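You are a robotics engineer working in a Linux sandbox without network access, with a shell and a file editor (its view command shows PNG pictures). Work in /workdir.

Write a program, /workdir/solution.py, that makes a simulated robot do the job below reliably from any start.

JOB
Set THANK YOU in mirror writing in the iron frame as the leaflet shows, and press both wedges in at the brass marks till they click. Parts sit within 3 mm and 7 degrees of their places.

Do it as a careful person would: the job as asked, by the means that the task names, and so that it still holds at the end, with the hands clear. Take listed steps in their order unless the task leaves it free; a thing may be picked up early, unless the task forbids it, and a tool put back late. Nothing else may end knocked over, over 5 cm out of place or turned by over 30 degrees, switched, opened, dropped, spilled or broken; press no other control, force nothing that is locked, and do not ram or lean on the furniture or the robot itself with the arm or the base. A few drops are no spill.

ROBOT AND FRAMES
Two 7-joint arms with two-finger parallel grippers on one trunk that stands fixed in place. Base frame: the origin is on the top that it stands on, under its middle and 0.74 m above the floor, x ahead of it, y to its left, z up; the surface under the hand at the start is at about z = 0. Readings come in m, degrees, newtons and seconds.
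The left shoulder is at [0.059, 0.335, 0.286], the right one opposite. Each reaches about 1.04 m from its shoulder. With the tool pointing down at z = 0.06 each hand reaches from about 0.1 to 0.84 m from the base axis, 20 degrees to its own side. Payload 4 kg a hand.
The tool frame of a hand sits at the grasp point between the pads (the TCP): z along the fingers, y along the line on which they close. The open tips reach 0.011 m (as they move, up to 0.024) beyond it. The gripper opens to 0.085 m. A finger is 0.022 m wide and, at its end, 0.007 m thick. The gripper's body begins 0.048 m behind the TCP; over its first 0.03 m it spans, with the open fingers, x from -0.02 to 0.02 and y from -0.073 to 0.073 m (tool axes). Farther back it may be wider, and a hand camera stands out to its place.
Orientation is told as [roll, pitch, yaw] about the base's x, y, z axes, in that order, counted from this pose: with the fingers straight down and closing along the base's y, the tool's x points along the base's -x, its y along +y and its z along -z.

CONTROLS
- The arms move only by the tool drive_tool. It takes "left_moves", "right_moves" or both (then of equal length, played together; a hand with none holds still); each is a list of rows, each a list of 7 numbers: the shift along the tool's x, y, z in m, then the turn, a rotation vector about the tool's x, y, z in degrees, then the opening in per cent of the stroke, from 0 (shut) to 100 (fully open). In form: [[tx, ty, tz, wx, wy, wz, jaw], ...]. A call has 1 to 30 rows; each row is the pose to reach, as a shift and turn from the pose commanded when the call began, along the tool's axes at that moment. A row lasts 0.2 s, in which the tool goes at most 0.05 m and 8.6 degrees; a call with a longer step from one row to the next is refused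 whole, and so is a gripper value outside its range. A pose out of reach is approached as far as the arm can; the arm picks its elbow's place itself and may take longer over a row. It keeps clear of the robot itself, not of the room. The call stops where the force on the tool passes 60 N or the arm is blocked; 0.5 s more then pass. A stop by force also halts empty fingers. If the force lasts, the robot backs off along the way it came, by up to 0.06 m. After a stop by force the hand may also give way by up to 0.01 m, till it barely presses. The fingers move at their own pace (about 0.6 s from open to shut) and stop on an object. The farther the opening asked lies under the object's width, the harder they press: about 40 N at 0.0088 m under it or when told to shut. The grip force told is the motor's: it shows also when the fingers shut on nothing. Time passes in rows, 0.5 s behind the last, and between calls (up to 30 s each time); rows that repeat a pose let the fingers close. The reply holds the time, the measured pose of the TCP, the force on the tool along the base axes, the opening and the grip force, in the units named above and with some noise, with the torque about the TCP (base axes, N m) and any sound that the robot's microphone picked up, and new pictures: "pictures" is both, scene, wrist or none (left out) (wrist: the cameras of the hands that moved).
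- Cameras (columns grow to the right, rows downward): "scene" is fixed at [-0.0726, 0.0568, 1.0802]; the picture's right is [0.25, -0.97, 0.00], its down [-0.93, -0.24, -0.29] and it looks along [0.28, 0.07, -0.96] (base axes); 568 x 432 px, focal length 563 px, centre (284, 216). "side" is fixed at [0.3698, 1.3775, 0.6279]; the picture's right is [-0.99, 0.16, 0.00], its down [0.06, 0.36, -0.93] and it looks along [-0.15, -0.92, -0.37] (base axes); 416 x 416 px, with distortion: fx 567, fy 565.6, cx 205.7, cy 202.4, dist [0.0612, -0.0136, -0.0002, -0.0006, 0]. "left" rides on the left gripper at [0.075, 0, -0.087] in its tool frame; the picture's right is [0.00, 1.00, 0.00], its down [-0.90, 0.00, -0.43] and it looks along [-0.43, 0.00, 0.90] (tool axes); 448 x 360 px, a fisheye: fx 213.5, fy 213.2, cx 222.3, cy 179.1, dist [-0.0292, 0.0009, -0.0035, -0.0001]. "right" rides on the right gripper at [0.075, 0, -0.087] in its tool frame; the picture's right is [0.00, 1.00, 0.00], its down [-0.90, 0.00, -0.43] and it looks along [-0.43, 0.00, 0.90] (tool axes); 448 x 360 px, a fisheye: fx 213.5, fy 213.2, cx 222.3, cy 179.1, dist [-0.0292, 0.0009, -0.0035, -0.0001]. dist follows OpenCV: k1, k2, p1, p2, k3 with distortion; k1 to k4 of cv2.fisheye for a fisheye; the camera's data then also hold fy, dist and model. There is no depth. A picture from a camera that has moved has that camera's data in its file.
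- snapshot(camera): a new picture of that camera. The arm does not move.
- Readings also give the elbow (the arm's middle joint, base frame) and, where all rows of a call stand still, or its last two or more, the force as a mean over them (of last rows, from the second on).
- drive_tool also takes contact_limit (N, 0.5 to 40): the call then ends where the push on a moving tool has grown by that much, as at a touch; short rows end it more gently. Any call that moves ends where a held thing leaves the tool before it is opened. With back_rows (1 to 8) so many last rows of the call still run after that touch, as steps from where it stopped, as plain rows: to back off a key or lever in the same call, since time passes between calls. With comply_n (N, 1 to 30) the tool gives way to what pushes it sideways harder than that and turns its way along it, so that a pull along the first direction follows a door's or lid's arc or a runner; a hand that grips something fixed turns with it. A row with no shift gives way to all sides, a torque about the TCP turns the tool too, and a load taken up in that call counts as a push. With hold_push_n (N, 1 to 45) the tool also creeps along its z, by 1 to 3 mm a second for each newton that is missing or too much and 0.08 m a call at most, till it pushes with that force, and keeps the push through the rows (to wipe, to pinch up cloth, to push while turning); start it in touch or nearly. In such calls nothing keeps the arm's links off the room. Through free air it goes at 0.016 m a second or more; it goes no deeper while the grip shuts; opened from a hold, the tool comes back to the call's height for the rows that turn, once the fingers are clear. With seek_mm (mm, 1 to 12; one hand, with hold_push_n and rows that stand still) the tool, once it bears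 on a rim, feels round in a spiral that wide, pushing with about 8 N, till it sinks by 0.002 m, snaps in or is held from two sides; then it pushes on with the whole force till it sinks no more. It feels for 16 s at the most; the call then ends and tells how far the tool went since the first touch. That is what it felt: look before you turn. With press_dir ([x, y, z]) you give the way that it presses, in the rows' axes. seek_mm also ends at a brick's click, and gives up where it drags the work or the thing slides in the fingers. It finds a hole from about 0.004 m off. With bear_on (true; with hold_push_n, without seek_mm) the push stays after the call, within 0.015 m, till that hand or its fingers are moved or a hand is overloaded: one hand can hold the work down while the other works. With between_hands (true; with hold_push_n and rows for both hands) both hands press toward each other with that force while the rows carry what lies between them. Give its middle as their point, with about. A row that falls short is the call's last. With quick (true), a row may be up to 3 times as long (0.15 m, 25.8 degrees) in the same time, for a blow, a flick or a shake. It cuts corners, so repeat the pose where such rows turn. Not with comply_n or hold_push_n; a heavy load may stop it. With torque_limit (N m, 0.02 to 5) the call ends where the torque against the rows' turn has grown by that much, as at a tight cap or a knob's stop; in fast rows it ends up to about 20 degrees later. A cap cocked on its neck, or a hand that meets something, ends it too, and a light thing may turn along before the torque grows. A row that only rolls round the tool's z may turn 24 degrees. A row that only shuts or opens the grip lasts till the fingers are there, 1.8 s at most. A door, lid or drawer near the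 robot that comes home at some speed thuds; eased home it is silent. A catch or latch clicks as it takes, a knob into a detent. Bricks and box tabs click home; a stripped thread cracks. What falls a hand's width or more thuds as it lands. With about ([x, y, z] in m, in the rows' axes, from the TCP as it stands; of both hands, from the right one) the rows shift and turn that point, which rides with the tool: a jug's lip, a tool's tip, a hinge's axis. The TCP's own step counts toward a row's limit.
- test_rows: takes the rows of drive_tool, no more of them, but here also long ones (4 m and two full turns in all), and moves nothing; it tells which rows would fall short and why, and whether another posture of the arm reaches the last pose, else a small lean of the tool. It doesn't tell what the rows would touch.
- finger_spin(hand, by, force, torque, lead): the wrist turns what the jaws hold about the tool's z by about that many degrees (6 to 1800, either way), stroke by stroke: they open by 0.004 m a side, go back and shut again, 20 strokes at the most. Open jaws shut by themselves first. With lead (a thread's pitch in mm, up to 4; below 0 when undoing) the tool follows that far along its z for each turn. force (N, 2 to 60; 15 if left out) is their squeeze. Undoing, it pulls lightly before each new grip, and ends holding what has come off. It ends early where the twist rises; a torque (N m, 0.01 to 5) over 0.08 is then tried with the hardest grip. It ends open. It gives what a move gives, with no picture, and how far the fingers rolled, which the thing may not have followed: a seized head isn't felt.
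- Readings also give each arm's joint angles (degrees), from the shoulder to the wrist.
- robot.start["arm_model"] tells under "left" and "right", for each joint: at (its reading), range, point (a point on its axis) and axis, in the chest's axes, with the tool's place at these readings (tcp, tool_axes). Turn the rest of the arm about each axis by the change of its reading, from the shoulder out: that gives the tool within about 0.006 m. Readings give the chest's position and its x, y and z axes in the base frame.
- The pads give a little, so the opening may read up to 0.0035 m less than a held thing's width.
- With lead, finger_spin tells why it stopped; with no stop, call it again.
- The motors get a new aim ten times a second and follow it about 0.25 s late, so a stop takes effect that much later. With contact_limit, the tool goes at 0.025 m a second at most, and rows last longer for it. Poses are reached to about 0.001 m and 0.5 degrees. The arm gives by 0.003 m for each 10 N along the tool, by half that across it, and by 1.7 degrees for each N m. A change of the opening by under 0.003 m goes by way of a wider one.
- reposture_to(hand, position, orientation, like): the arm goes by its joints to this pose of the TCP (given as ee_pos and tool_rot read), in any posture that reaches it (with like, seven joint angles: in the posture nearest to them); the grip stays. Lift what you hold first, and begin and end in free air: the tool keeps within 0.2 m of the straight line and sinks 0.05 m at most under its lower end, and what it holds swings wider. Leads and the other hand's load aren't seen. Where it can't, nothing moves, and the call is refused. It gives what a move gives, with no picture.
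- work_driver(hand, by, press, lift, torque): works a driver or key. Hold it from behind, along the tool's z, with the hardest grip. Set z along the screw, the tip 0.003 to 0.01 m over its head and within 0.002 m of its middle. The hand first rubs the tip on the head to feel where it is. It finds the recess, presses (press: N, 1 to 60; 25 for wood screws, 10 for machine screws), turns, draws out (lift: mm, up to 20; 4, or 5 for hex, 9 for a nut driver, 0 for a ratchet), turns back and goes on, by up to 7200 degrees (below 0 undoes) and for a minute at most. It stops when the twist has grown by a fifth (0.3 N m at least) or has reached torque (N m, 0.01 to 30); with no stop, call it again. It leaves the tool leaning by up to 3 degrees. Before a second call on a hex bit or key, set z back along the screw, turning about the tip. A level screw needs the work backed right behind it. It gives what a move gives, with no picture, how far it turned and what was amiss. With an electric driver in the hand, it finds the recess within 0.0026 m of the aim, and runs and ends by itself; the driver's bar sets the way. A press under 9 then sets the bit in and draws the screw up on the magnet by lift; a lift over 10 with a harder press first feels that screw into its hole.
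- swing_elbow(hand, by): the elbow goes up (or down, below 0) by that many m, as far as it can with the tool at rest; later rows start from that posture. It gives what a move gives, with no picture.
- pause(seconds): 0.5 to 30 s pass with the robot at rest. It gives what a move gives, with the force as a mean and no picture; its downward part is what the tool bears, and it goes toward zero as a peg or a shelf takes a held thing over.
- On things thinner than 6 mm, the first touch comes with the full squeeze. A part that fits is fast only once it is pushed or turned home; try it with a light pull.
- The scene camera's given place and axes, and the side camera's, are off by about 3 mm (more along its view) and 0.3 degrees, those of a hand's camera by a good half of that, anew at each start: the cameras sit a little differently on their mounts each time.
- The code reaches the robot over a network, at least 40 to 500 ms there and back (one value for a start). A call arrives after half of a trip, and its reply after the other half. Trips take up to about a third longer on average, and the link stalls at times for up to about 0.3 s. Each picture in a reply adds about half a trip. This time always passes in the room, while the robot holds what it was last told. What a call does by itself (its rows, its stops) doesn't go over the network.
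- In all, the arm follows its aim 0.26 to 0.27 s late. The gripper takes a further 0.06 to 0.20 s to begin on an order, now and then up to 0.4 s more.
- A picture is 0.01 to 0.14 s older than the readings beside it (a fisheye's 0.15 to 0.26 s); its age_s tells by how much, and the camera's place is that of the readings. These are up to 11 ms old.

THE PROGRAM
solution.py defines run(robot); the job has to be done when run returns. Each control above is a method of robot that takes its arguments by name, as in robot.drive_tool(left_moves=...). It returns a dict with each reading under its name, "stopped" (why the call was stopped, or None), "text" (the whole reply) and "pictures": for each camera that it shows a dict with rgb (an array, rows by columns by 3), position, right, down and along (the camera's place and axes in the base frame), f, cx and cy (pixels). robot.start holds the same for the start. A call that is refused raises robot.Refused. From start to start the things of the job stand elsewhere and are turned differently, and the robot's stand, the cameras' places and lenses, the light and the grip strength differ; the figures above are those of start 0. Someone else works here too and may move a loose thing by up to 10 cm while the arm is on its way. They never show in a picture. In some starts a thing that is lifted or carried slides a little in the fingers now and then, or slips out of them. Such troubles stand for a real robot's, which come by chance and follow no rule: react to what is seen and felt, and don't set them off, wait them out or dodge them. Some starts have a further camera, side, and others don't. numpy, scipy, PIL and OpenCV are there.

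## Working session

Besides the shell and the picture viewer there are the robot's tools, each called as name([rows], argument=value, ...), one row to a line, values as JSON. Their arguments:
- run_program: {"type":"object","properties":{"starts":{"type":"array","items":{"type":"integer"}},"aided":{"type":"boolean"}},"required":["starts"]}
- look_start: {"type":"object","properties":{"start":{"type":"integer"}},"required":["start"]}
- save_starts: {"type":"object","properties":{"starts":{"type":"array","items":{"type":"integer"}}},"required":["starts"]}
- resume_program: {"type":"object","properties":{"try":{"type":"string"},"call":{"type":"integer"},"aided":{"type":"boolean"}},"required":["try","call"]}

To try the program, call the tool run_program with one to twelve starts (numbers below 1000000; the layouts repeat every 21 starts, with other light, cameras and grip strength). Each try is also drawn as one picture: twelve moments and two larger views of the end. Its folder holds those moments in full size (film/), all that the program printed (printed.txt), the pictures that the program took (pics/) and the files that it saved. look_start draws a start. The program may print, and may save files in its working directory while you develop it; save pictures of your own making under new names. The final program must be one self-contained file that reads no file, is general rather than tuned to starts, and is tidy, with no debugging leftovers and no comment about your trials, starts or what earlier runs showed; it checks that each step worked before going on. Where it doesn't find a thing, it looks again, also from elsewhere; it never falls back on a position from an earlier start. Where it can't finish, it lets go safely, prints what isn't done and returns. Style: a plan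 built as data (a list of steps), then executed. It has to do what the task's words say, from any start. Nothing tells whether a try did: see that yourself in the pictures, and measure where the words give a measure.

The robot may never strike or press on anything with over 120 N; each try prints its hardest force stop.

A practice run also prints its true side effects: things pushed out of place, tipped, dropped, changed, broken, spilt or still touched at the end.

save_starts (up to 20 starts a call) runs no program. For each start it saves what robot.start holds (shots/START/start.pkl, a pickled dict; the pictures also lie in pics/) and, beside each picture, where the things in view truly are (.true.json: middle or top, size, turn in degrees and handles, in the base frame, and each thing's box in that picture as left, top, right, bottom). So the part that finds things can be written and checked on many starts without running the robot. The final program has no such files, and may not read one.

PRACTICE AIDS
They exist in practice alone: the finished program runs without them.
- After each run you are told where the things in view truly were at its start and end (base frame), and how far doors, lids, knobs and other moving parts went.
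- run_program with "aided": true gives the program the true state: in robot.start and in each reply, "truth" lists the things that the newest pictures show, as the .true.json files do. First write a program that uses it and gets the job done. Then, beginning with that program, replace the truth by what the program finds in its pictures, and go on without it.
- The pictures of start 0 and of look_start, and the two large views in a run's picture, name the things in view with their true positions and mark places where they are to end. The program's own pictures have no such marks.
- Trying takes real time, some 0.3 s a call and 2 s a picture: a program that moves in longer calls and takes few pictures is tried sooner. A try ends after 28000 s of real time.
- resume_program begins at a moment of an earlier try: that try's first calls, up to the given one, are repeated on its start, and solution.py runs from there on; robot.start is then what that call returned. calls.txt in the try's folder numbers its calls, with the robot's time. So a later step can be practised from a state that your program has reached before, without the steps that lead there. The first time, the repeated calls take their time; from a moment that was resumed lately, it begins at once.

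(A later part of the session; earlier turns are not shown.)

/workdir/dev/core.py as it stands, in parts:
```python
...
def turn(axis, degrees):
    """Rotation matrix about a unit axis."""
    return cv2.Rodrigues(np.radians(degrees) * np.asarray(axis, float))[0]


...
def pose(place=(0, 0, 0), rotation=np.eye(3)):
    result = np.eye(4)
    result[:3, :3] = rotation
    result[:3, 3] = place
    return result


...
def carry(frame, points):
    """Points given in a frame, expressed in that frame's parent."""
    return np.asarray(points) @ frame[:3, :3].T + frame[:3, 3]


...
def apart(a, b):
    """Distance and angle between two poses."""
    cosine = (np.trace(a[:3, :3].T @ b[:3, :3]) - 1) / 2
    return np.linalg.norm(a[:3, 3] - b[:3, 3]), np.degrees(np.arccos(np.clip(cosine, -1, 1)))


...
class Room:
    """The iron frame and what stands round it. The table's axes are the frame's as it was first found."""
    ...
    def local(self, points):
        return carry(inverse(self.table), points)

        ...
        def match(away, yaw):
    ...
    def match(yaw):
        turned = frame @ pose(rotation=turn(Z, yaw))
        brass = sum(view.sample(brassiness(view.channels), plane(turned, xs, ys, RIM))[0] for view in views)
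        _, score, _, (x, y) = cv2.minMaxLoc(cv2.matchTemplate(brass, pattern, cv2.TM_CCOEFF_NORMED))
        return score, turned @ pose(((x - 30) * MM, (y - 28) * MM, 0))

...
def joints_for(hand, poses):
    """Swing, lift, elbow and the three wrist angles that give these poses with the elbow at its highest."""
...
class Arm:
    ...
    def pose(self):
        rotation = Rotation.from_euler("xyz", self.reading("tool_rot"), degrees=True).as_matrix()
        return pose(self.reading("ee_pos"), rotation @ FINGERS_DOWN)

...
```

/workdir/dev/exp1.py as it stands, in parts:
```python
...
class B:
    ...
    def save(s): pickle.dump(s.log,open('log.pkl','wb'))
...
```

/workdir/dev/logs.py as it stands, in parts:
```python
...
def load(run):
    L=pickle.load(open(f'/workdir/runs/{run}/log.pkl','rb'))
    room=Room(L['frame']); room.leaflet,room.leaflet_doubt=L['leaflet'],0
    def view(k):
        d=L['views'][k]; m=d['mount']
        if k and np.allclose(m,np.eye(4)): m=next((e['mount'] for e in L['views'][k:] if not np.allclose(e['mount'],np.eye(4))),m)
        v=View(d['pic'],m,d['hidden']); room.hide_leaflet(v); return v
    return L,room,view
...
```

```bash
cd /workdir && sed -n 1,120p src/d_room.py; cat src/g_grips.py
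```

```text
# ---------------------------------------------------------------- the room

# The iron frame's own axes: x to the right as seen from the brass marks, y away from them, z up from the table.
BOARD_TOP, FLOOR, RIM, TYPE_TOP = 9 * MM, 14 * MM, 25 * MM, 37 * MM
OUTER = np.array([67.4, 54.2]) * MM
INNER = OUTER - 12 * MM
MARKS = (-27.7 * MM, 27.7 * MM)
BOARD = ((-290, 290), (-105, 145))
FAR = 0.03  # gaps wider than this are not told apart


def slab(frame, *extent):
    """A box, as pose and half sizes, from its extent in mm along a frame's axes."""
    low, high = np.transpose(extent) * MM
    return frame @ pose((low + high) / 2), np.abs(high - low) / 2


def column(place, radius, height):
    """Boxes that together make an eight-sided column; sizes in mm."""
    return [slab(pose((*place, 0), turn(Z, angle)), (-radius, radius), (-0.42 * radius, 0.42 * radius), (0, height))
            for angle in (0, 45, 90, 135)]


def box_corners(frame, half):
    return carry(frame, np.array(list(itertools.product((-1, 1), repeat=3))) * half)


def clearance(poses, moving, fixed):
    """For each pose, the least gap between the boxes that move with it and the fixed boxes."""
    poses = np.reshape(poses, (-1, 1, 4, 4))
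    frames = (poses @ np.array([frame for frame, _ in moving])).reshape(-1, 4, 4)
    halves = np.tile([half for _, half in moving], (len(poses), 1))
    fixed_frames, fixed_halves = map(np.array, zip(*fixed))
    offsets = np.einsum("nmi,mij->nmj", frames[:, None, :3, 3] - fixed_frames[:, :3, 3], fixed_frames[:, :3, :3])
    rough = np.linalg.norm(np.maximum(np.abs(offsets) - fixed_halves, 0), axis=-1)
    a, b = np.nonzero(rough < np.linalg.norm(halves, axis=-1)[:, None] + FAR)
    own = frames[a, :3, :3].transpose(0, 2, 1) @ fixed_frames[b, :3, :3]
    crossed = np.cross(own[:, :, None], np.eye(3)).reshape(-1, 9, 3)
    axes = unit(np.concatenate([np.broadcast_to(np.eye(3), own.shape), own, crossed], axis=1))
    parted = (np.abs(axes @ offsets[a, b, :, None]) - np.abs(axes) @ fixed_halves[b, :, None]
              - np.abs(axes @ own.transpose(0, 2, 1)) @ halves[a, :, None])[..., 0]
    parted[(axes ** 2).sum(-1) < 0.5] = -1
    least = np.full(len(poses), FAR)
    np.minimum.at(least, a // len(moving), parted.max(1, initial=-1))
    return least


def plane(frame, xs, ys, z=0.0):
    """A grid of points in a frame, row by row."""
    x, y = np.meshgrid(xs, ys)
    return carry(frame, np.dstack([x, y, np.full(x.shape, z)]))


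class Room:
    """The iron frame and what stands round it. The table's axes are the frame's as it was first found."""

    def __init__(self, frame):
        self.table = self.frame = frame
        self.leaflet, self.leaflet_doubt = frame @ pose((0, 0.165, 0)), 100

    def at(self, x, y, z):
        return carry(self.table, np.array([x, y, z]))

    def local(self, points):
        return carry(inverse(self.table), points)

    def in_frame(self, point):
        return carry(inverse(self.frame), point)

    @property
    def sheet(self):
        """The leaflet's printed side: x along its foot, y up its slope."""
        return self.leaflet @ pose(rotation=turn(X, 60))

    def holders(self):
        """The two pairs of wooden rails between which a wedge can stand."""
        return [slab(self.table, (way * 16, way * 44), (y, y + 4.5), (9, 18.5)) for way in (-1, 1) for y in (106, 119.5)]

    def marks(self):
        return [slab(self.frame, (x / MM - 12, x / MM + 12), (-52, -43), (24, 25)) for x in MARKS]

    def iron(self):
        (x, y), (u, v), top = OUTER / MM, INNER / MM, RIM / MM
        return [slab(self.frame, *extent) for extent in (
            ((-x, -u), (-y, y), (0, top)), ((u, x), (-y, y), (0, top)),
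            ((-x, x), (-y, -v), (0, top)), ((-x, x), (v, y), (0, top)), ((-x, x), (-y, y), (0, FLOOR / MM)))]

    def ground(self):
        return [slab(self.table, (-900, 900), (-900, 900), (-200, 0)), slab(self.table, *BOARD, (-100, BOARD_TOP / MM))]

    def upright(self):
        """Leaflet, walls and the robot's own post and feet."""
        wide, base = 213 + self.leaflet_doubt, np.eye(4)
        return [slab(self.sheet, (-wide, wide), (0, 310), (-50, 1)), slab(self.leaflet, (-wide, wide), (60, 200), (0, 100)),
                slab(self.table, (-900, 900), (400, 600), (0, 900)), slab(self.table, (580, 800), (-900, 900), (0, 900)),
                slab(base, (0, 90), (-35, 35), (65, 110)), slab(base, (-150, 30), (-35, 35), (0, 900)),
                *column((0, 0), 55, 110), *(side for shoulder in SHOULDERS.values() for side in column(shoulder[:2], 48, 350))]

    def fittings(self):
        return self.iron() + self.holders() + self.upright()

    def scenery(self, point):
        """The fixtures that can hide a thing at this point or be taken for a part of it."""
        near = np.clip(self.local(point)[:2, None] / MM + (-45, 45), *np.transpose(BOARD)[..., None])
        grey = self.iron()[:4] + ([slab(self.table, *near, (0, BOARD_TOP / MM))] if np.ptp(near, axis=1).all() else [])
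        return [(box(2 * half, "any", coloured), frame)
                for coloured, boxes in ((False, grey), (True, self.holders() + self.marks())) for frame, half in boxes]

    def hide_leaflet(self, view):
        for left, low in itertools.product(range(-210, 210, 60), range(20, 300, 70)):
            view.blank(view.valid, box_corners(*slab(self.sheet, (left, left + 61), (low, low + 71), (0, 0))))

    def level(self, point):
        """Height of what a thing at this point would stand on."""
        if (np.abs(self.in_frame(point)[:2]) < INNER).all():
            return FLOOR
        x, y, _ = self.local(point) / MM
        return BOARD_TOP if BOARD[0][0] < x < BOARD[0][1] and BOARD[1][0] < y < BOARD[1][1] else 0.0


# ---------------------------------------------------------------- choosing grips

PAD = np.array([11, 37]) * MM  # half the width of a finger's pad, and its length
REACHES = np.r_[-5:1:2, 1:13, 14:40:2] * MM  # how far the fingertips may go down along a part
REST_TURNS = [np.eye(3), turn(X, 90), turn(X, -90), turn(Y, 90), turn(Y, -90), turn(X, 180)]


@dataclass
class Hold:
    """A way to take a part and where to put it."""
    arm: Arm
    tool: np.ndarray  # the tool's pose in the part's axes
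    width: float
    gap: float  # between each open finger and the part
    goal: np.ndarray = None
    skew: float = 0.0  # where room is short, the hand comes rolled by this angle and the part settles between the pads

    def coming_to(self, part):
        return skewed(part.pose @ self.tool, self.width, self.skew)


def grip_pose(width, closing, approach, point):
    """The tool's pose when its fingertips end at this point."""
    return pose(point - tip(width) * approach, np.column_stack([np.cross(closing, approach), closing, approach]))


def skewed(tools, width, angle):
    """Tool poses rolled about the line between the fingertips."""
    return tools @ pose(tip(width) * Z, turn(X, angle)) @ pose(-tip(width) * Z)


def all_grips(part):
    """For each axis that the fingers can close along: width, tool poses in the part's axes, and how firm each is."""
    half, down = part.shape.half, -part.pose[2, :3]
    for axis in np.flatnonzero((half < 20 * MM) & (np.abs(down) < 0.66)):
        closing, first, second = np.roll(np.eye(3), -axis, axis=0)
        across = np.linspace(-0.97, 0.97, 31)
        face = (across[:, None, None] * first + across[:, None] * second).reshape(-1, 3) * half
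        cell = 4 * np.prod(np.delete(half, axis)) / len(face)
        if kind_of(part.name) == "block" and axis != 2:
            face = face[face[:, 2] < half[2] - RELIEF]
        tools, firmness = [], []
        for approach in (turn(closing, angle) @ first for angle in range(0, 360, 15)):
            if approach @ down < 0.45:
                continue
            side, depth = np.cross(closing, approach), (np.abs(approach) * (half < 20 * MM)) @ half
            anchors = np.outer(np.arange(-2, 3), 21 * MM * X if part.name == "bar" else 4 * MM * side)
            for reach, anchor in itertools.product(REACHES[REACHES < 2 * depth + 2 * MM], anchors):
                point = anchor + (reach - depth) * approach
                behind = (point - face) @ approach
                held = face[(behind > 0) & (behind < PAD[1]) & (np.abs((face - point) @ side) < PAD[0])]
                if len(held) * cell > 35 * MM ** 2:
                    firm = 1 + 0.5 * min(np.log(len(held) * cell / (220 * MM ** 2)), 0) - 15 * np.linalg.norm(held.mean(0))
                    tools += [grip_pose(2 * half[axis], way * closing, approach, point) for way in (1, -1)]
                    firmness += [firm - 0.25 * (axis == 2)] * 2
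        yield 2 * half[axis], np.array(tools), np.array(firmness)


def lifted(tools, height):
    """Tool poses drawn up by a height, in the direction that keeps the fingers astride the part."""
    tools = np.array(tools)
    tools[..., :3, 3] += height * unit(Z - tools[..., :3, 1] * tools[..., 2:3, 1])
    return tools


def hover_height(part_pose, shape):
    return max(55 * MM, np.abs(part_pose[2, :3]) @ shape.half + 35 * MM)


def leeway(hand, tools, width, gap, height, room, things, wanted=()):
    """How much space the hand has to come down to each tool pose, shut on the wanted thing alone and rise;
    below 0 where it cannot."""
    space = np.where(reachable(hand, tools) & reachable(hand, lifted(tools, height)), FAR, -1.0)
    shut, wide, rises = finger_boxes(width), hand_boxes(width + 2 * gap), np.linspace(0, height, 4)
    ground = room.ground()
    for rise, boxes, fixed in ((0, shut + wide, ground), (0, finger_boxes(max(width - 4 * MM, 0)), things),
                               *((rise, wide, [*things, *wanted]) for rise in rises),
                               *((rise, shut, room.upright()) for rise in rises)):
        left = space > 0
        if left.any():
            least = clearance(lifted(tools[left], rise), boxes, fixed)
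            space[left] = np.minimum(space[left], np.where(least < 0.9 * MM, -1, least + 3 * MM) if fixed is ground else least)
    return space


def flips_left(name, rotation):
    """How many quarter turns part a resting pose from upright."""
    if name == "bar":
        return (1, 2, 0)[np.abs(rotation[2]).argmax()]
    return round(1 - rotation[2, 2])


def slant(tools):
    """A cost for tool poses whose fingers do not point down."""
    return 0.5 * (1 + tools[:, 2, 2]) ** 2


def standing(shape, rest):
    """The pose of a shape that rests so at the origin."""
    return pose(np.abs(rest[2]) @ shape.half * Z, rest)


def workable(shape, rest, tools, width):
    """Which of these tool poses, in a part's axes, can come to it and leave it where it rests so on an empty table."""
    frame, table = standing(shape, rest), slab(np.eye(4), (-900, 900), (-900, 900), (-200, 0))
    tools = frame @ tools
    good = (np.abs(tools[:, 2, 1]) < 0.1) & (tools[:, 2, 2] < -0.45)
    for rise in (0, 25 * MM):
        good[good] = clearance(lifted(tools[good], rise), hand_boxes(width + 12 * MM), [table, (frame, shape.half)]) > 1.5 * MM
    return good


def best_by_turn(tools, scores, good):
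    """Among the good tool poses, the index of the best one for each way that the hand is turned."""
    order = np.flatnonzero(good)[np.argsort(-scores[good])]
    return order[np.unique(tools[order, :3, :3].round(2).reshape(-1, 9) + 0.0, axis=0, return_index=True)[1]]


def setting_grips(name, depth):
    """The two tool poses, in its own axes, in which an upright part is held to be set."""
    half = SHAPES[name].half
    offset, lean = {"block": (3.5 * MM, 0), "bar": (40 * MM, 6), "wedge": (0, 0)}[kind_of(name)]
    return np.array([grip_pose(2 * half[1], way * Y, turn(Y, lean) @ -Z, (offset, 0, half[2] - depth)) for way in (1, -1)])


def next_grips(name, rest):
    """What may come next for a part that rests so: each a width and tool poses that all have to be free."""
    part, choices = Part(name, standing(SHAPES[name], rest)), []
    better = [other for other in REST_TURNS if flips_left(name, other) < flips_left(name, rest)]
    if not better:
        return [(2 * part.shape.half[1], pose(rotation=rest.T) @ setting_grips(name, 10 * MM))]
    for (width, tools, firmness), end in itertools.product(all_grips(part), better):
        good = workable(part.shape, rest, tools, width) & workable(part.shape, end, tools, width)
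        scores = firmness - slant(part.pose @ tools) - slant(pose(rotation=end) @ tools)
        choices += [(scores[k], width, tools[[k]]) for k in best_by_turn(tools, scores, good)]
    return [choice[1:] for choice in sorted(choices, key=lambda choice: -choice[0])[:6]]
```

```bash
cd /workdir && cat dev/show.sh; cat dev/logs.py; cat dev/trace_.py; bash dev/show.sh runs/024_start46 610 640 260
```

```text
#!/bin/bash
# show.sh run t0 t1 : compact call log
awk -v a=$2 -v b=$3 '$1+0>=a && $1+0<=b' runs/$1/dev.txt | sed "s/{'stopped in row[^}]*tool got\"}//; s/{'[a-z]* hand out of reach[^}]*}/OOR/; s/ drive / /; s/ ([0-9.]*s)$//; s/np.float32//g" | grep -v "look = " | cut -c1-${4:-130}
import pickle,sys,numpy as np
sys.path.insert(0,'/workdir/dev'); from core import *
def load(run):
    L=pickle.load(open(f'/workdir/runs/{run}/log.pkl','rb'))
    room=Room(L['frame']); room.leaflet,room.leaflet_doubt=L['leaflet'],0
    def view(k):
        d=L['views'][k]; m=d['mount']
        if k and np.allclose(m,np.eye(4)): m=next((e['mount'] for e in L['views'][k:] if not np.allclose(e['mount'],np.eye(4))),m)
        v=View(d['pic'],m,d['hidden']); room.hide_leaflet(v); return v
    return L,room,view
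def true_name(t):
    n=t['name']
    return n.split()[1].upper() if n.startswith('letter') else 'heart' if 'heart' in n else 'bar' if 'bar' in n else 'wedge' if 'wedge' in n else None
"""dev wrapper: logs every call, keeps all views and the shop's state for offline study"""
import sys,time,pickle,functools,traceback,types; sys.path.insert(0,'/workdir/dev')
import numpy as np
import core as C
from core import *
out=None; RD={}; VIEWS=[]; JOB=[]; T0=time.time(); STATES=[]
def P(*a): print(f"{RD.get('time_s',0):6.1f}",*a,file=out,flush=True)
def loc(p): return np.round(JOB[0].shop.room.local(np.asarray(p))*1e3,1).tolist() if JOB and JOB[0].shop.room else np.round(p,3).tolist()
def fmt(x):
    if isinstance(x,Part): return f"<{x.name} {loc(x.place)} yaw{heading((inverse(JOB[0].shop.room.frame)@x.pose)[:,0]):.1f} t{x.tilt:.0f}{'' if x.flat else ' lean'} m{x.misfit:.2f} l{x.lead:.2f}>"
    if isinstance(x,Hold): return f"<{x.arm.hand} w{x.width*1e3:.0f} g{x.gap*1e3:.0f} a{np.round(x.tool[:3,2],2).tolist()} p{np.round(x.tool[:3,3]*1e3).tolist()} ->{fmt(x.goal)}>"
    if isinstance(x,np.ndarray) and x.shape==(4,4): return f"{loc(x[:3,3])}"
    if isinstance(x,np.ndarray) and x.shape==(3,): return f"{loc(x)}"
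    if isinstance(x,Step): return str(x)
    if isinstance(x,Arm): return x.hand
    if isinstance(x,View): return f"v{x.number}"
    if isinstance(x,(list,tuple)): return '['+' '.join(map(fmt,x))+']' if len(x)<20 else '[..]'
    if isinstance(x,float): return f'{x:.4g}'
    return str(x)[:60] if not isinstance(x,np.ndarray) else '[arr]'
def wrap_(cls,name,show=None,before=False):
    f=getattr(cls,name)
    @functools.wraps(f)
    def g(self,*a,**k):
        t=time.time()
        if before: P('>',name,*map(fmt,a if show is None else [a[i] for i in show if i<len(a)]))
        r=f(self,*a,**k)
        if not before or r is not None: P(' ',name,*([] if before else map(fmt,a if show is None else [a[i] for i in show if i<len(a)])),'=',fmt(r),f'({time.time()-t:.1f}s)')
        return r
    setattr(cls,name,g)
class Bot:
    def __init__(s,r): s.r=r; s.start=r.start; s.Refused=r.Refused; s.n=0; s.quiet=False
    def __getattr__(s,name):
        def call(**k):
            L=getattr(s.r,name)(**k); s.n+=1; RD.update(L)
            if L.get('time_s',0)>CFG.get('cap',1600): raise Guard('time')
            if name not in('snapshot','pause'):
                h=k.get('hand') or ('left' if 'left_moves' in k else 'right')
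                ex={q:v for q,v in L.items() if q not in s.start and 'stopped in' not in q and 'allow' not in q and 'mean' not in q and q not in('truth','pictures')}
                rows=k.get(h+'_moves',[]); st=L['stopped'] or ''
                st='TOUCH'+st[14:17] if 'as much as was asked' in st else st
                F=np.round(JOB[0].shop.room.frame[:3,:3].T@L[h+'_force'],1).tolist() if JOB and JOB[0].shop.room else ''
                P(f"    #{s.n} {name[:5]} {h[0]} n{len(rows)} c{k.get('contact_limit','')} {loc(L[h+'_ee_pos'])} w{L[h+'_width']*1e3:.1f} F{F}",st,ex or '','q'+str(np.round(L[h+'_joint angles']).astype(int).tolist()).replace(' ',''))
            elif L.get('heard'): P('    heard',L['heard'])
            return L
        return call
_init=View.__init__
def init(self,picture,mount=np.eye(4),hidden=()):
    _init(self,picture,mount,hidden); self.number=len(VIEWS)
    VIEWS.append(dict(pic=picture,view=self,mount=mount,hidden=hidden,truth=RD.get('truth'),t=RD.get('time_s')))
View.__init__=init
_ji=Job.__init__
def ji(self,robot,plan): JOB[:]=[self]; _ji(self,robot,plan)
Job.__init__=ji
for n in ('inspect','search','search_type','take','put_down','park','survey'): wrap_(Shop,n,before=True)
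wrap_(Shop,'setting_hold',[0]); wrap_(Shop,'turning_hold',[0]); wrap_(Shop,'let_go',[]); wrap_(Arm,'look',[])
wrap_(Finder,'discover',[]); wrap_(Job,'carry_out',before=True); wrap_(Job,'recover',before=True); wrap_(Job,'misplaced'); wrap_(Job,'touch'); wrap_(Job,'sink',[]); wrap_(Job,'lag')
_read=Finder.read; _disc=Finder.discover; IN=[0]
def read(self,kind,place,yaw,views,known,thorough=False):
    t=time.time(); r=_read(self,kind,place,yaw,views,known,thorough)
    if not IN[0]: P('  read',kind,'thorough' if thorough else '',[v.number for v in views][-5:],fmt(r),f'({time.time()-t:.1f}s)')
    return r
def disc(self,*a):
    IN[0]=1
    try: return _disc(self,*a)
    finally: IN[0]=0
Finder.read=read; Finder.discover=disc
_cg=Shop.check_grip
def cg(self):
    g=self.arm.grip.copy(); r=_cg(self); h=self.arm.grip; STATES.append(('grip',len(VIEWS)-1,self.arm.load and self.arm.load.name,self.arm.pose,g,h))
    P('  grip',np.round((h-g)[:3,3]*1e3,1).tolist(),np.round(turn_vector(h[:3,:3]@g[:3,:3].T),1).tolist()); return r
Shop.check_grip=cg
_lk=Arm.look
def lk(self):
    v=_lk(self); VIEWS[v.number]['parts']=[(p.name,p.pose.copy()) for p in JOB[0].shop.parts]; return v
Arm.look=lk
_rf=Finder.refit; QUIET=[0]
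def rf(self,part,view,known):
    r=_rf(self,part,view,known)
    if not QUIET[0]: P('  refit',f'v{view.number}',fmt(r))
    return r
Finder.refit=rf
_lo=Job.locate
def lo(self,step,part,view):
    QUIET[0]=1; seen=[]; old=Finder.refit
    def spy(s,*a): r=old(s,*a); seen.append(r and round(r.misfit,2)); return r
    Finder.refit=spy
    try: r=_lo(self,step,part,view)
    finally: QUIET[0]=0; Finder.refit=old
    P('  locate',step.name,f'v{view.number}',self.offset(step,part.pose).round(1).tolist(),f'{turn_off(step.name,part.pose,self.place_of(step)):.1f}',seen,r,'frame',loc(self.shop.room.frame[:3,3])[:2]); return r
Job.locate=lo
class Guard(BaseException): pass
import os,json
CFG=json.load(open('/workdir/dev/cfg.json'))
_co=Job.carry_out
def co(self,step):
    s=self.shop; keep=[(p,p.views) for p in s.parts]; r=s.robot
    for p in s.parts: p.views=[]
    s.robot=None; tr=self.troubles; self.troubles=()
    for a in s.arms: a.robot=None
    rd=dict(s.readings); s.readings.pop('pictures',None)
    pickle.dump(self,open(f'state_{len(self.done)}_{r.n}.pkl','wb'))
    s.readings.update(rd); s.robot=r; self.troubles=tr
    for a in s.arms: a.robot=r
    for p,v in keep: p.views=v
    if len(self.done)>=CFG.get('until',99): raise Guard('until')
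    return _co(self,step)
Job.carry_out=co
DROPS={}; RNG=[None]
_lw=Job.lower
def lw(self,goal):
    mode=DROPS.pop(len(self.done),None); arm=self.shop.arm
    if mode:
        if mode=='aside': arm.move(shifted(arm.pose,self.along(*RNG[0].uniform(-1,1,2)*(45,35)*(-np.sign(self.plan[len(self.done)].x+1e-6)*.5+RNG[0].uniform(-.5,.5),1),8)))
        P('## DROP',mode,arm.load.name,fmt(arm.pose@arm.grip))
        for jaw in (min(100*(arm.width+.006)/STROKE,100),0): arm.note(arm.robot.drive_tool(**{arm.hand+'_moves':[[0,0,0,0,0,0,jaw]]}))
        arm.play([arm.pose])
    return _lw(self,goal)
Job.lower=lw
def run(robot):
    global out,T0
    out=open('dev.txt','w'); T0=time.time(); VIEWS.clear(); STATES.clear(); RD.clear(); JOB.clear(); count=[0]
    def say(*a):
        if sys.exc_info()[0] not in (None,Trouble): P(traceback.format_exc()); print('EXC',traceback.format_exc()[-300:])
        P('!!',*a); print(f"{RD.get('time_s',0):.0f}",*a); count[0]+=1
        if count[0]>=CFG.get('troubles',10) and 'not done' not in str(a[0]): raise Guard('troubles')
    C.print=say; bot=Bot(robot); DROPS.clear(); P(os.getcwd())
    key=f"{robot.start['left_ee_pos'][0]:.4f},{robot.start['right_ee_pos'][0]:.4f}"
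    if key in CFG.get('drops',{}):
        seed=CFG['drops'][key]; RNG[0]=np.random.default_rng(seed)
        for k in RNG[0].choice(14,3,replace=False): DROPS[int(k)]=str(RNG[0].choice(['here','aside']))
        P(DROPS)
    try:
        if robot.start['time_s']>1:
            job=pickle.load(open(CFG['state'],'rb')); JOB[:]=[job]; job.shop.robot=bot; bot.n=int(CFG['state'][:-4].split('_')[-1])
            for a in job.shop.arms: a.robot=bot
            job.shop.readings.update(robot.start); job.plan=build_plan(); job.troubles=Job(bot,[]).troubles; JOB[:]=[job]
            job.work(); job.end()
        else: C.run(bot)
    except BaseException: P(traceback.format_exc()); print(traceback.format_exc()[-300:])
    s=JOB[0].shop
    for d in VIEWS: del d['view']
    pickle.dump(dict(views=VIEWS,states=STATES,frame=s.room and s.room.table,leaflet=s.room and s.room.leaflet),open('log.pkl','wb'))
    print('real',round(time.time()-T0),'views',len(VIEWS))awk: fatal: cannot open file `runs/runs/024_start46/dev.txt' for reading: No such file or directory
```

```bash
cd /workdir && bash dev/show.sh 024_start46 610 640 260; echo; bash dev/show.sh 024_start50 605 625 260; echo;  bash dev/show.sh 024_start1014 605 625 260; ls runs/024_start46 runs/024_start46/film; cat runs/024_start46/printed.txt
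```

```text
 611.1     #377 l n1 c [-164.0, -63.5, 37.2] w34.0 F[0.2, 0.1, -0.3]   q[77,41,-8,108,29,41,43]
 612.7     #378 l n5 c [-165.1, -62.5, 93.1] w34.0 F[0.4, -0.8, 0.3]   q[75,35,-11,106,26,49,47]
 612.7   let_go = <T [-164.2, -64.1, 21.4] yaw-15.5 t90 m0.00 l0.00>
 614.1     #379 l n1 c [-164.6, -63.7, 92.4] w85.3 F[0.7, -1.1, -0.4]   q[75,35,-11,106,26,49,47]
 615.2   read block  [68] <O [-164.5, -65.2, 20.5] yaw-15.3 t180 m0.08 l3.36>
 615.2 > inspect <T [-164.2, -64.1, 21.4] yaw-15.5 t90 m0.00 l0.00>
 617.5     #382 l n7 c [-166.7, -11.1, 84.1] w85.3 F[-0.2, 1.3, 0.6]   q[33,33,-29,119,2,28,76]
 618.6   refit v69 <T [-164.2, -63.9, 21.4] yaw-14.8 t90 m0.04 l0.00>
 619.9     #385 l n2 c [-164.8, -9.7, 81.9] w85.3 F[0.3, 0.1, -0.1]   q[33,34,-29,118,2,28,76]
 620.9   read block thorough [69, 70] <U [-164.0, -63.7, 21.5] yaw-15.4 t90 m0.04 l0.45>
 620.9   inspect = <U [-164.0, -63.7, 21.5] yaw-15.4 t90 m0.04 l0.45>
 620.9   turning_hold <U [-164.0, -63.7, 21.5] yaw-15.4 t90 m0.04 l0.45> = <left w21 g6 a[0.0, 0.71, -0.71] p[0.0, -16.0, 16.0] ->[-165.0, -20.0, 20.5]>
 620.9 > take <U [-164.0, -63.7, 21.5] yaw-15.4 t90 m0.04 l0.45> <left w21 g6 a[0.0, 0.71, -0.71] p[0.0, -16.0, 16.0] ->[-165.0, -20.0, 20.5]>
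 629.7     #388 l n7 c [-159.1, -52.3, 98.6] w85.3 F[0.3, 0.6, -0.1] stopped in row 7 (left hand): the arm was blocked (upper arm on something outside); the commanded pose is now the measured one {'the left upper arm leant on something, up to 67 N': '', 'harde
 629.7 !! U at -23, -7 mm: the left hand did not get to its goal (stopped in row 7 (left hand): the arm was blocked (upper arm on something outside); the commanded pose is now the measured one)
 629.7 > recover
 630.7 > carry_out U at -23, -7 mm
 630.7   turning_hold <U [-164.0, -63.7, 21.5] yaw-15.4 t90 m0.04 l0.45> = <left w21 g6 a[0.0, 0.71, -0.71] p[-0.0, -18.0, 18.0] ->[-165.0, -65.0, 20.5]>
 630.7 > take <U [-164.0, -63.7, 21.5] yaw-15.4 t90 m0.04 l0.45> <left w21 g6 a[0.0, 0.71, -0.71] p[-0.0, -18.0, 18.0] ->[-165.0, -65.0, 20.5]>
 637.0     #390 swing l n0 c [-159.1, -52.4, 98.7] w85.3 F[-0.2, -0.4, 0.7]  OOR q[37,42,-7,109,-45,54,144]
 638.0     #391 l n2 c [-159.1, -46.0, 94.8] w85.3 F[0.7, 0.3, -0.6]  {'hardest press of base, trunk or arm so far': '66 N', 'stops so far': 1} q[34,44,-8,109,-46,55,146]
 639.0   refit v71 <U [-164.0, -63.4, 21.5] yaw-15.3 t90 m0.04 l0.45>

 605.7     #330 l n3 c [-125.5, -41.2, 69.0] w37.3 F[1.6, 0.4, -0.7]   q[66,55,-6,72,8,83,2]
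 607.5     #331 l n5 c4 [-125.3, -41.1, 44.6] w37.3 F[-0.2, -0.2, -0.1]   q[66,57,-6,73,8,80,1]
 608.8     #332 l n3 c4 [-124.7, -41.7, 38.3] w37.3 F[0.1, 0.1, -0.5]   q[66,58,-6,73,8,79,1]
 610.1     #333 l n1 c [-124.8, -41.7, 39.1] w25.2 F[0.3, -0.1, 0.4]   q[66,58,-6,73,8,79,2]
 611.7     #334 l n4 c [-124.0, -41.7, 93.5] w25.2 F[-1.1, -0.4, -0.4]   q[67,53,-6,71,7,86,3]
 611.7 > put_down [-210.0, -65.0, 20.5]
 616.8     #335 l n21 c [-198.8, -58.9, 81.6] w25.2 F[0.4, 0.4, 0.0] stopped in row 21 (left hand): the arm was blocked (upper arm on something outside); the commanded pose is now the measured one {'the left upper arm leant on something, up to 66 N': '', 'hard
 616.8 !! U at -23, -7 mm: the left hand did not get to its goal (stopped in row 21 (left hand): the arm was blocked (upper arm on something outside); the commanded pose is now the measured one)
 616.8 > recover
 619.1     #337 l n2 c [-198.8, -59.3, 99.3] w25.2 F[0.3, -0.3, 0.0]  {'the left upper arm leant on something, up to 24 N': '', 'hardest press of base, trunk or arm so far': '66 N', 'stops so far': 1} q[17,71,-54,88,3,74,117]
 619.1 > put_down [-210.0, -65.0, 20.5]
 622.4     #338 swing l n0 c [-198.5, -58.9, 99.5] w25.2 F[-0.8, 0.5, 0.4]  OOR q[38,57,-12,89,-29,81,148]
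 623.5     #339 l n2 c [-195.7, -50.8, 77.0] w25.2 F[0.5, 0.2, 0.2]  {'hardest press of base, trunk or arm so far': '66 N', 'stops so far': 1} q[36,60,-13,89,-29,79,151]
 624.8   grip [0.0, 0.0, 0.0] [0.0, 0.0, 0.0]

 605.6   refit v67 <heart [-23.2, -22.5, 25.0] yaw0.0 t90 m0.03 l0.51>
 607.5     #368 r n3 c [-21.7, -33.9, 82.3] w36.5 F[0.7, 0.0, 0.5]   q[67,42,-23,106,66,49,52]
 609.1     #369 r n5 c4 [-20.8, -33.9, 56.4] w36.5 F[0.1, -0.4, 0.1]   q[69,45,-21,107,70,48,47]
 610.1     #370 r n2 c4 [-21.9, -33.3, 53.8] w36.5 F[-1.0, -0.2, 0.0]   q[69,45,-21,107,70,48,47]
 611.3     #371 r n1 c [-21.7, -33.3, 53.7] w24.9 F[-0.5, -0.1, 0.1]   q[69,45,-21,107,71,47,46]
 612.6     #372 r n4 c [-21.1, -33.2, 108.9] w24.9 F[-0.3, 0.5, -0.9]   q[67,39,-24,106,64,52,54]
 612.6 > put_down [135.0, 40.0, 20.5]
 618.4     #373 r n26 c [151.3, 58.0, 102.7] w24.9 F[0.3, 1.0, -1.2] stopped in row 26 (right hand): the arm was blocked (upper arm on something outside); the commanded pose is now the measured one {'the right upper arm leant on something, up to 59 N': '', 'ha
 618.4 !! heart at -44, -7 mm: the right hand did not get to its goal (stopped in row 26 (right hand): the arm was blocked (upper arm on something outside); the commanded pose is now the measured one)
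 618.4 > recover
 619.5 > put_down [135.0, 55.0, 20.0]
 623.8     #375 swing r n0 c [151.8, 58.9, 102.8] w24.9 F[0.7, 0.1, 0.5]  OOR q[10,54,-2,96,-46,78,154]
runs/024_start46:
calls.txt
dev.txt
film
film.png
log.pkl
pics
printed.txt
solution.py
state_0_55.pkl
state_10_520.pkl
state_11_545.pkl
state_12_585.pkl
state_13_611.pkl
state_1_76.pkl
state_2_100.pkl
state_3_122.pkl
state_4_206.pkl
state_5_273.pkl
state_6_321.pkl
state_7_361.pkl
state_7_389.pkl
state_7_403.pkl
state_8_458.pkl
state_9_480.pkl

runs/024_start46/film:
00_0s.png
01_38s.png
02_77s.png
03_136s.png
04_190s.png
05_267s.png
06_373s.png
07_515s.png
08_713s.png
09_833s.png
10_975s.png
11_1088s.png
630 U at -23, -7 mm: the left hand did not get to its goal (stopped in row 7 (left hand): the arm was blocked (upper arm on something outside); the commanded pose is now the measured one)
646 U at -23, -7 mm: the block has slipped out of the fingers
real 2597 views 110
```

```bash
cd /workdir && cat > dev/fk.py <<'EOF'
import pickle,sys,numpy as np
sys.path.insert(0,'/workdir/dev'); from core import *
def model(s):
    S=pickle.load(open(f'/workdir/shots/{s}/start.pkl','rb')); return S
def chain(S,hand,q):
    M=S['arm_model'][hand]; J=M['joints'] if 'joints' in M else M
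    T=np.eye(4); pts=[]
    for j,a in zip(J,q):
        p=np.array(j['point']); ax=np.array(j['axis'])
        pts.append(carry(T,p))
        T=T@pose(p)@pose(rotation=turn(ax,a-j['at']))@pose(-p)
    pts.append(carry(T,np.array(M['tcp'])))
    return np.array(pts)+S['chest position']
if __name__=='__main__':
    S=model(4); print(S['arm_model']['left'])
    for s,run,hand,q in ((4,'024_start46','left',[12,53,-47,108,-9,41,110]),(8,'024_start50','left',[18,73,-53,88,4,72,118]),(6,'024_start1014','right',[-16,67,-49,95,-10,60,121])):
        L=pickle.load(open(f'runs/{run}/log.pkl','rb')); room=Room(L['frame'])
        P=chain(model(s),hand,q); print(run); print(np.round(P,3)[[1,3,5,7]].tolist()); print(np.round(room.local(P),3)[[1,3,5,7]].tolist(), room.local(L['leaflet'][:3,3]).round(3))
EOF
python dev/fk.py
```

```text
{'at': [36.11, 42.57, -0.13, 46.92, 0.09, 90.49, 143.79], 'range': [[-175.0, 175.0], [-126.0, 126.0], [-175.0, 175.0], [2.0, 145.0], [-175.0, 175.0], [-117.0, 117.0], [-175.0, 175.0]], 'point': [[0.06, 0.33, -0.1283], [0.0632, 0.3343, 0.0], [0.1819, 0.2556, 0.155], [0.2931, 0.1666, 0.3099], [0.4575, 0.0383, 0.3117], [0.5429, -0.0244, 0.3127], [0.5428, -0.0246, 0.1452]], 'axis': [[0.0, 0.0, -1.0], [0.5894, 0.8079, 0.0], [0.5466, -0.3987, 0.7364], [0.5908, 0.8069, -0.0016], [0.8068, -0.5907, 0.0088], [0.5907, 0.8069, -0.0001], [0.0002, -0.0002, -1.0]], 'slides': [False, False, False, False, False, False, False], 'tcp': [0.5428, -0.0246, 0.0032], 'tool_axes': [[-1.0, -0.0001, -0.0001], [0.0, 1.0, -0.0002], [0.0002, -0.0002, -1.0]]}Traceback (most recent call last):
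  File "/workdir/dev/fk.py", line 18, in <module>
    P=chain(model(s),hand,q); print(run); print(np.round(P,3)[[1,3,5,7]].tolist()); print(np.round(room.local(P),3)[[1,3,5,7]].tolist(), room.local(L['leaflet'][:3,3]).round(3))
  File "/workdir/dev/fk.py", line 9, in chain
    p=np.array(j['point']); ax=np.array(j['axis'])
               ~^^^^^^^^^
TypeError: string indices must be integers, not 'str'
```

View /workdir/runs/024_start46/film/06_373s.png

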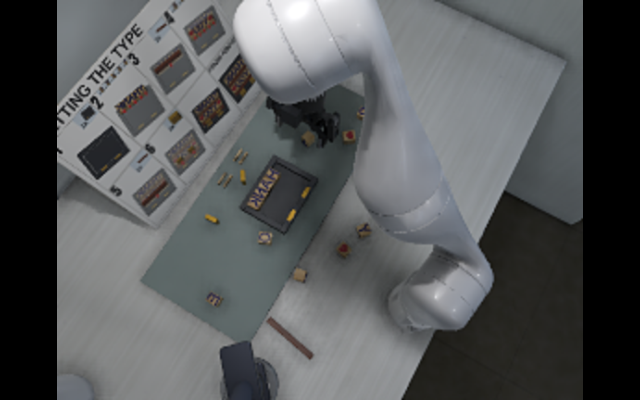

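```bash
cd /workdir && cat > dev/fk.py <<'EOF'
import pickle,sys,numpy as np
sys.path.insert(0,'/workdir/dev'); from core import *
def model(s):
    S=pickle.load(open(f'/workdir/shots/{s}/start.pkl','rb')); return S
def chain(S,hand,q):
    M=S['arm_model'][hand]
    T=np.eye(4); pts=[]
    for p,ax,at,a in zip(M['point'],M['axis'],M['at'],q):
        p=np.array(p); ax=np.array(ax)
        pts.append(carry(T,p))
        T=T@pose(p)@pose(rotation=turn(ax,a-at))@pose(-p)
    pts.append(carry(T,np.array(M['tcp'])))
    return np.array(pts)+S['chest position']
if __name__=='__main__':
    for s,run,hand,q in ((4,'024_start46','left',[12,53,-47,108,-9,41,110]),(8,'024_start50','left',[18,73,-53,88,4,72,118]),(6,'024_start1014','right',[-16,67,-49,95,-10,60,121])):
        L=pickle.load(open(f'runs/{run}/log.pkl','rb')); room=Room(L['frame'])
        P=chain(model(s),hand,q); print(run); print(np.round(P,3)[[1,3,5,7]].tolist()); print(np.round(room.local(P),3)[[1,3,5,7]].tolist(), room.local(L['leaflet'][:3,3]).round(3))
EOF
python dev/fk.py; ls shots/0/pics shots/4/pics; python -c "
import json
for t in json.load(open('/workdir/shots/0/pics/000_scene.true.json'))[:40]: print({k:v for k,v in t.items() if k!='box'}) if not any(w in t['name'] for w in ('letter','wedge','heart')) else 0
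" | cut -c1-250
```

```text
024_start46
[[0.061, 0.335, 0.286], [0.388, 0.268, 0.543], [0.383, 0.041, 0.325], [0.199, -0.062, 0.099]]
[[-0.535, 0.133, 0.286], [-0.256, 0.316, 0.543], [-0.099, 0.151, 0.325], [-0.157, -0.051, 0.099]] [0.02 0.17 0.  ]
024_start50
[[0.062, 0.335, 0.286], [0.444, 0.213, 0.414], [0.426, -0.049, 0.241], [0.162, -0.039, 0.08]]
[[-0.534, 0.132, 0.286], [-0.178, 0.316, 0.414], [-0.005, 0.119, 0.241], [-0.199, -0.061, 0.08]] [0.    0.177 0.   ]
024_start1014
[[0.059, -0.335, 0.286], [0.428, -0.444, 0.454], [0.546, -0.227, 0.259], [0.356, -0.038, 0.104]]
[[0.445, -0.239, 0.285], [0.552, 0.131, 0.454], [0.335, 0.248, 0.259], [0.146, 0.058, 0.104]] [0.    0.177 0.   ]
shots/0/pics:
000_left.json
000_left.png
000_left.true.json
000_right.json
000_right.png
000_right.true.json
000_scene.json
000_scene.png
000_scene.true.json
000_side.json
000_side.png
000_side.true.json

shots/4/pics:
000_left.json
000_left.png
000_left.true.json
000_right.json
000_right.png
000_right.true.json
000_scene.json
000_scene.png
000_scene.true.json
000_side.json
000_side.png
000_side.true.jsonTraceback (most recent call last):
  File "<string>", line 3, in <module>
    for t in json.load(open('/workdir/shots/0/pics/000_scene.true.json'))[:40]: print({k:v for k,v in t.items() if k!='box'}) if not any(w in t['name'] for w in ('letter','wedge','heart')) else 0
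             ~~~~~~~~~~~~~~~~~~~~~~~~~~~~~~~~~~~~~~~~~~~~~~~~~~~~~~~~~~~~^^^^^
KeyError: slice(None, 40, None)
```

```bash
cd /workdir && head -c 1500 runs/024_start46/calls.txt; echo; cat > dev/elb.py <<'EOF'
import glob,re,os,sys
sys.path.insert(0,'/workdir/dev'); from fk import *
S=model(4)
rows=[]
for d in sorted(glob.glob('runs/02[0-4]_*')):
    if not os.path.exists(d+'/log.pkl'): continue
    L=pickle.load(open(d+'/log.pkl','rb'))
    if L['frame'] is None: continue
    room=Room(L['frame']); last={}
    for line in open(d+'/dev.txt'):
        m=re.match(r'\s*([\d.]+)\s+#(\d+) (\w+) ([lr]) n(\d+).*q\[(.*)\]',line)
        if not m: continue
        hand={'l':'left','r':'right'}[m[4]]; q=np.array(eval(m[6]),float)
        P=chain(S,hand,q); e=room.local(P[3]); w=room.local(P[5])
        rows.append((d,float(m[1]),m[3],hand,int(m[5]),last.get(hand,q),q,e,w,room.local(P[1]))); last[hand]=q
pickle.dump(rows,open('dev/elb.pkl','wb'))
print(len(rows))
EOF
python dev/elb.py; python - <<'EOF'
import pickle,numpy as np
R=pickle.load(open('/workdir/dev/elb.pkl','rb'))
gap=np.array([min(.316-r[7][1],.552-r[7][0]) for r in R])
print(np.histogram(gap,[-1,0.005,.02,.04,.06,.08,.1,.15,.2,1])[0])
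for k in np.argsort(gap)[:60]:
    r=R[k]
    if r[4]>3 and np.abs(r[5]-r[6]).max()>10: print(r[0][5:],r[1],r[3][0],r[4],r[5].astype(int).tolist(),r[6].astype(int).tolist(),round(gap[k],3))
EOF
```

```text
1 5.9 s swing_elbow
2 10.8 s drive_tool
3 13.3 s drive_tool
4 14.4 s pause
5 14.4 s snapshot
6 17.8 s drive_tool
7 18.8 s pause
8 18.9 s snapshot
9 22.6 s drive_tool
10 23.6 s pause
11 23.7 s snapshot
12 25.4 s swing_elbow
13 28.6 s drive_tool
14 29.7 s pause
15 29.7 s snapshot
16 32.6 s swing_elbow
17 36.8 s drive_tool
18 37.8 s pause
19 37.9 s snapshot
20 43.2 s drive_tool
21 44.3 s pause
22 44.3 s snapshot
23 47.6 s swing_elbow
24 52.6 s drive_tool
25 57.6 s drive_tool
26 58.6 s pause
27 58.7 s snapshot
28 61.2 s drive_tool
29 62.2 s pause
30 62.3 s snapshot
31 66.0 s drive_tool
32 67.1 s pause
33 67.1 s snapshot
34 70.0 s drive_tool
35 71.1 s pause
36 71.2 s snapshot
37 73.6 s swing_elbow
38 75.6 s drive_tool
39 76.6 s pause
40 76.7 s snapshot
41 78.6 s drive_tool
42 79.7 s pause
43 79.7 s snapshot
44 82.2 s drive_tool
45 83.3 s pause
46 83.3 s snapshot
47 85.4 s drive_tool
48 86.5 s pause
49 86.5 s snapshot
50 89.3 s drive_tool
51 90.3 s pause
52 90.4 s snapshot
53 92.5 s drive_tool
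54 93.5 s pause
55 93.6 s snapshot
56 116.1 s drive_tool
57 117.2 s pause
58 117.2 s snapshot
59 119.5 s drive_tool
60 121.2 s drive_tool
61 122.2 s drive_tool
62 123.4 s drive_tool
63 124.8 s drive_tool
64 128.0 s drive_tool
65 129.0 s pause
66 129.1 s snapshot
67 130.3 s drive_tool
68 132.7 s drive_tool
69 134.0 s drive_tool
70 136.1 s drive_tool
71 137.4 s drive_tool
72 138.4 s drive_tool
73 140.0 s drive_tool
74 141.4 s drive_tool
75 142.4 s pause
76 142.5 s snapshot
77 144.0 s swing_elbo
9063
[   4    1   19   30   41   52  163  406 8347]
024_start50 616.8 l 21 [67, 53, -6, 71, 7, 86, 3] [18, 73, -53, 88, 4, 72, 118] -0.001
024_start1014 618.4 r 26 [67, 39, -24, 106, 64, 52, 54] [-16, 67, -49, 95, -10, 60, 121] -0.0
024_start46 629.7 l 7 [33, 34, -29, 118, 2, 28, 76] [12, 53, -47, 108, -9, 41, 110] 0.0
024_start46 43.2 l 23 [71, 37, -20, 86, 20, 58, -82] [16, 55, -78, 114, 38, 51, 58] 0.014
024_start1014 1019.8 r 23 [60, 48, 3, 82, 14, 76, 27] [-12, 66, -40, 96, -18, 59, 130] 0.027
022_start46 1279.5 l 25 [45, 50, -1, 70, -22, 98, -29] [22, 67, -49, 79, 7, 74, 118] 0.031
021_start34 44.5 l 21 [73, 35, -17, 90, 17, 55, -66] [18, 51, -72, 113, 31, 48, 64] 0.032
022_start55 929.3 l 9 [62, 36, -9, 106, 22, 50, -145] [1, 31, -40, 129, -14, 17, -98] 0.034
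024_start38 49.9 l 23 [77, 35, -12, 88, 14, 57, -78] [18, 50, -72, 115, 30, 46, 64] 0.034
021_start45 44.4 l 19 [69, 34, -20, 91, 18, 54, -51] [18, 50, -71, 114, 30, 47, 66] 0.036
020_start41 42.4 l 21 [73, 35, -15, 90, 16, 54, -64] [18, 49, -71, 113, 29, 48, 66] 0.037
022_start38 51.1 l 21 [77, 34, -9, 90, 12, 54, -62] [19, 46, -66, 114, 23, 45, 72] 0.049
022_start39 42.3 l 19 [72, 34, -15, 91, 15, 53, -48] [20, 48, -68, 113, 26, 46, 70] 0.049
024_start1022 70.2 l 21 [75, 34, -12, 90, 13, 54, -62] [20, 47, -68, 114, 26, 45, 69] 0.052
022_start43 45.2 l 19 [72, 34, -15, 92, 14, 52, -48] [20, 47, -68, 113, 25, 46, 69] 0.052
022_start46 44.8 l 30 [74, 36, -14, 86, 15, 57, -78] [16, 39, -69, 108, 14, 54, 77] 0.054
022_start55 43.9 l 23 [74, 34, -15, 91, 16, 54, -65] [24, 56, -73, 105, 32, 58, 76] 0.054
021_start45 951.9 l 16 [71, 63, 20, 62, 28, 68, -114] [25, 63, -26, 68, -29, 50, -78] 0.055
021_start28 46.0 l 21 [77, 34, -9, 90, 11, 54, -60] [20, 45, -64, 113, 21, 46, 74] 0.056
024_start50 46.2 l 23 [80, 36, -4, 86, 8, 57, -73] [20, 45, -64, 113, 21, 45, 75] 0.056
024_start50 1194.0 l 30 [27, 39, -10, 106, -27, 51, -46] [28, 86, -65, 61, 7, 46, 89] 0.057
024_start33 55.8 l 21 [78, 34, -7, 91, 10, 53, -60] [20, 44, -64, 113, 20, 45, 75] 0.058
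022_start44 51.4 l 21 [78, 34, -7, 90, 10, 54, -60] [20, 44, -64, 114, 20, 45, 76] 0.059
024_start1021 1357.2 l 9 [68, 35, 0, 106, 16, 49, -139] [7, 29, -32, 129, -28, 19, -84] 0.059
022_start31 50.2 l 19 [72, 35, -15, 88, 15, 54, -47] [23, 48, -66, 110, 25, 47, 69] 0.06
022_start33 54.9 l 21 [77, 34, -8, 90, 11, 54, -61] [20, 45, -64, 114, 21, 45, 75] 0.061
024_start1011 1402.2 l 5 [43, 64, -23, 43, 21, 76, 46] [25, 57, -31, 69, 16, 52, 54] 0.061
024_start22 55.7 l 23 [83, 36, -1, 86, 6, 56, -72] [21, 44, -62, 112, 18, 45, 77] 0.063
```

```bash
cd /workdir && cat > dev/elb2.py <<'EOF'
import sys; sys.path.insert(0,'/workdir/dev'); from fk import *
S=model(4); R=pickle.load(open('dev/elb.pkl','rb'))
def tool(hand,q):
    M=S['arm_model'][hand]; T=np.eye(4); J=[]
    for p,ax,at,a in zip(M['point'],M['axis'],M['at'],q):
        p=np.array(p); ax=np.array(ax); J.append((carry(T,p),T[:3,:3]@ax))
        T=T@pose(p)@pose(rotation=turn(ax,a-at))@pose(-p)
    t=T@pose(np.array(M['tcp']),np.array(M['tool_axes']).T)
    Jm=np.array([np.r_[np.cross(ax,t[:3,3]-p),ax] for p,ax in J]).T
    return pose(S['chest position'])@t,Jm
def top(hand,P):
    j=joints_for(hand,P)[0]
    return SHOULDERS[hand]+UPPER_ARM*Rotation.from_euler('ZY',j[:2],degrees=True).apply(Z),j
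out=[]
for r in R:
    d,t,kind,hand,n,q0,q1=r[:7]
    if kind!='drive' or n<4 or np.abs(q1-q0).max()<15 or q0[1]<5 or q1[1]<5: continue
    a,b=tool(hand,q0)[0],tool(hand,q1)[0]
    ea,ja=top(hand,a); eb,jb=top(hand,b)
    def lat(q,e,j): 
        return (chain(S,hand,q)[3]-e)@np.array([-np.sin(np.radians(j[0])),np.cos(np.radians(j[0])),0])
    out.append((lat(q0,ea,ja),lat(q1,eb,jb),*(jb-ja),n,apart(a,b)[1],apart(a,b)[0]))
out=np.array(out); np.save('dev/elb2.npy',out)
dl=out[:,1]-out[:,0]; A=np.c_[out[:,2:8],out[:,0]]
c=np.linalg.lstsq(A,dl,rcond=None)[0]; print(len(out),(c*1e3).round(2),np.std(dl),np.std(dl-A@c),np.abs(dl-A@c).max())
mx=np.abs(out[:,2:8]).max(1); sm=np.abs(out[:,2:8]).sum(1)
for nm,v in (('max',mx),('sum',sm),('rows',out[:,8])):
    print(nm,np.percentile(np.abs(dl)/v*1e3,[50,90,99,100]).round(2))
for lo,hi in ((15,30),(30,45),(45,60),(60,90),(90,130),(130,400)):
    k=(mx>=lo)&(mx<hi); print(lo,hi,k.sum(),np.percentile(np.abs(dl[k])*1e3,[50,90,99,100]).round())
for lo,hi in ((4,6),(6,8),(8,10),(10,13),(13,20),(20,31)):
    k=(out[:,8]>=lo)&(out[:,8]<hi); print('n',lo,hi,k.sum(),np.percentile(np.abs(dl[k])*1e3,[50,90,99,100]).round())
EOF
python dev/elb2.py
```

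```text
1822 [-0.51 -0.02 -0.06 -0.64 -0.09  0.7   4.77] 0.06348717755758577 0.017846311356104785 0.12809540443562265
max [0.67 1.09 1.64 2.78]
sum [0.3  0.58 0.72 0.89]
rows [ 3.37  6.35  9.34 14.64]
15 30 372 [15. 29. 45. 68.]
30 45 293 [22. 44. 76. 87.]
45 60 208 [33. 56. 70. 75.]
60 90 377 [ 52.  78. 104. 112.]
90 130 332 [ 72. 108. 133. 155.]
130 400 232 [115. 170. 194. 203.]
n 4 6 90 [15. 31. 46. 60.]
n 6 8 327 [ 17.  36.  64. 102.]
n 8 10 239 [25. 61. 88. 97.]
n 10 13 268 [ 41.  86. 109. 112.]
n 13 20 505 [ 62.  94. 160. 200.]
n 20 31 393 [ 84. 150. 190. 203.]
```

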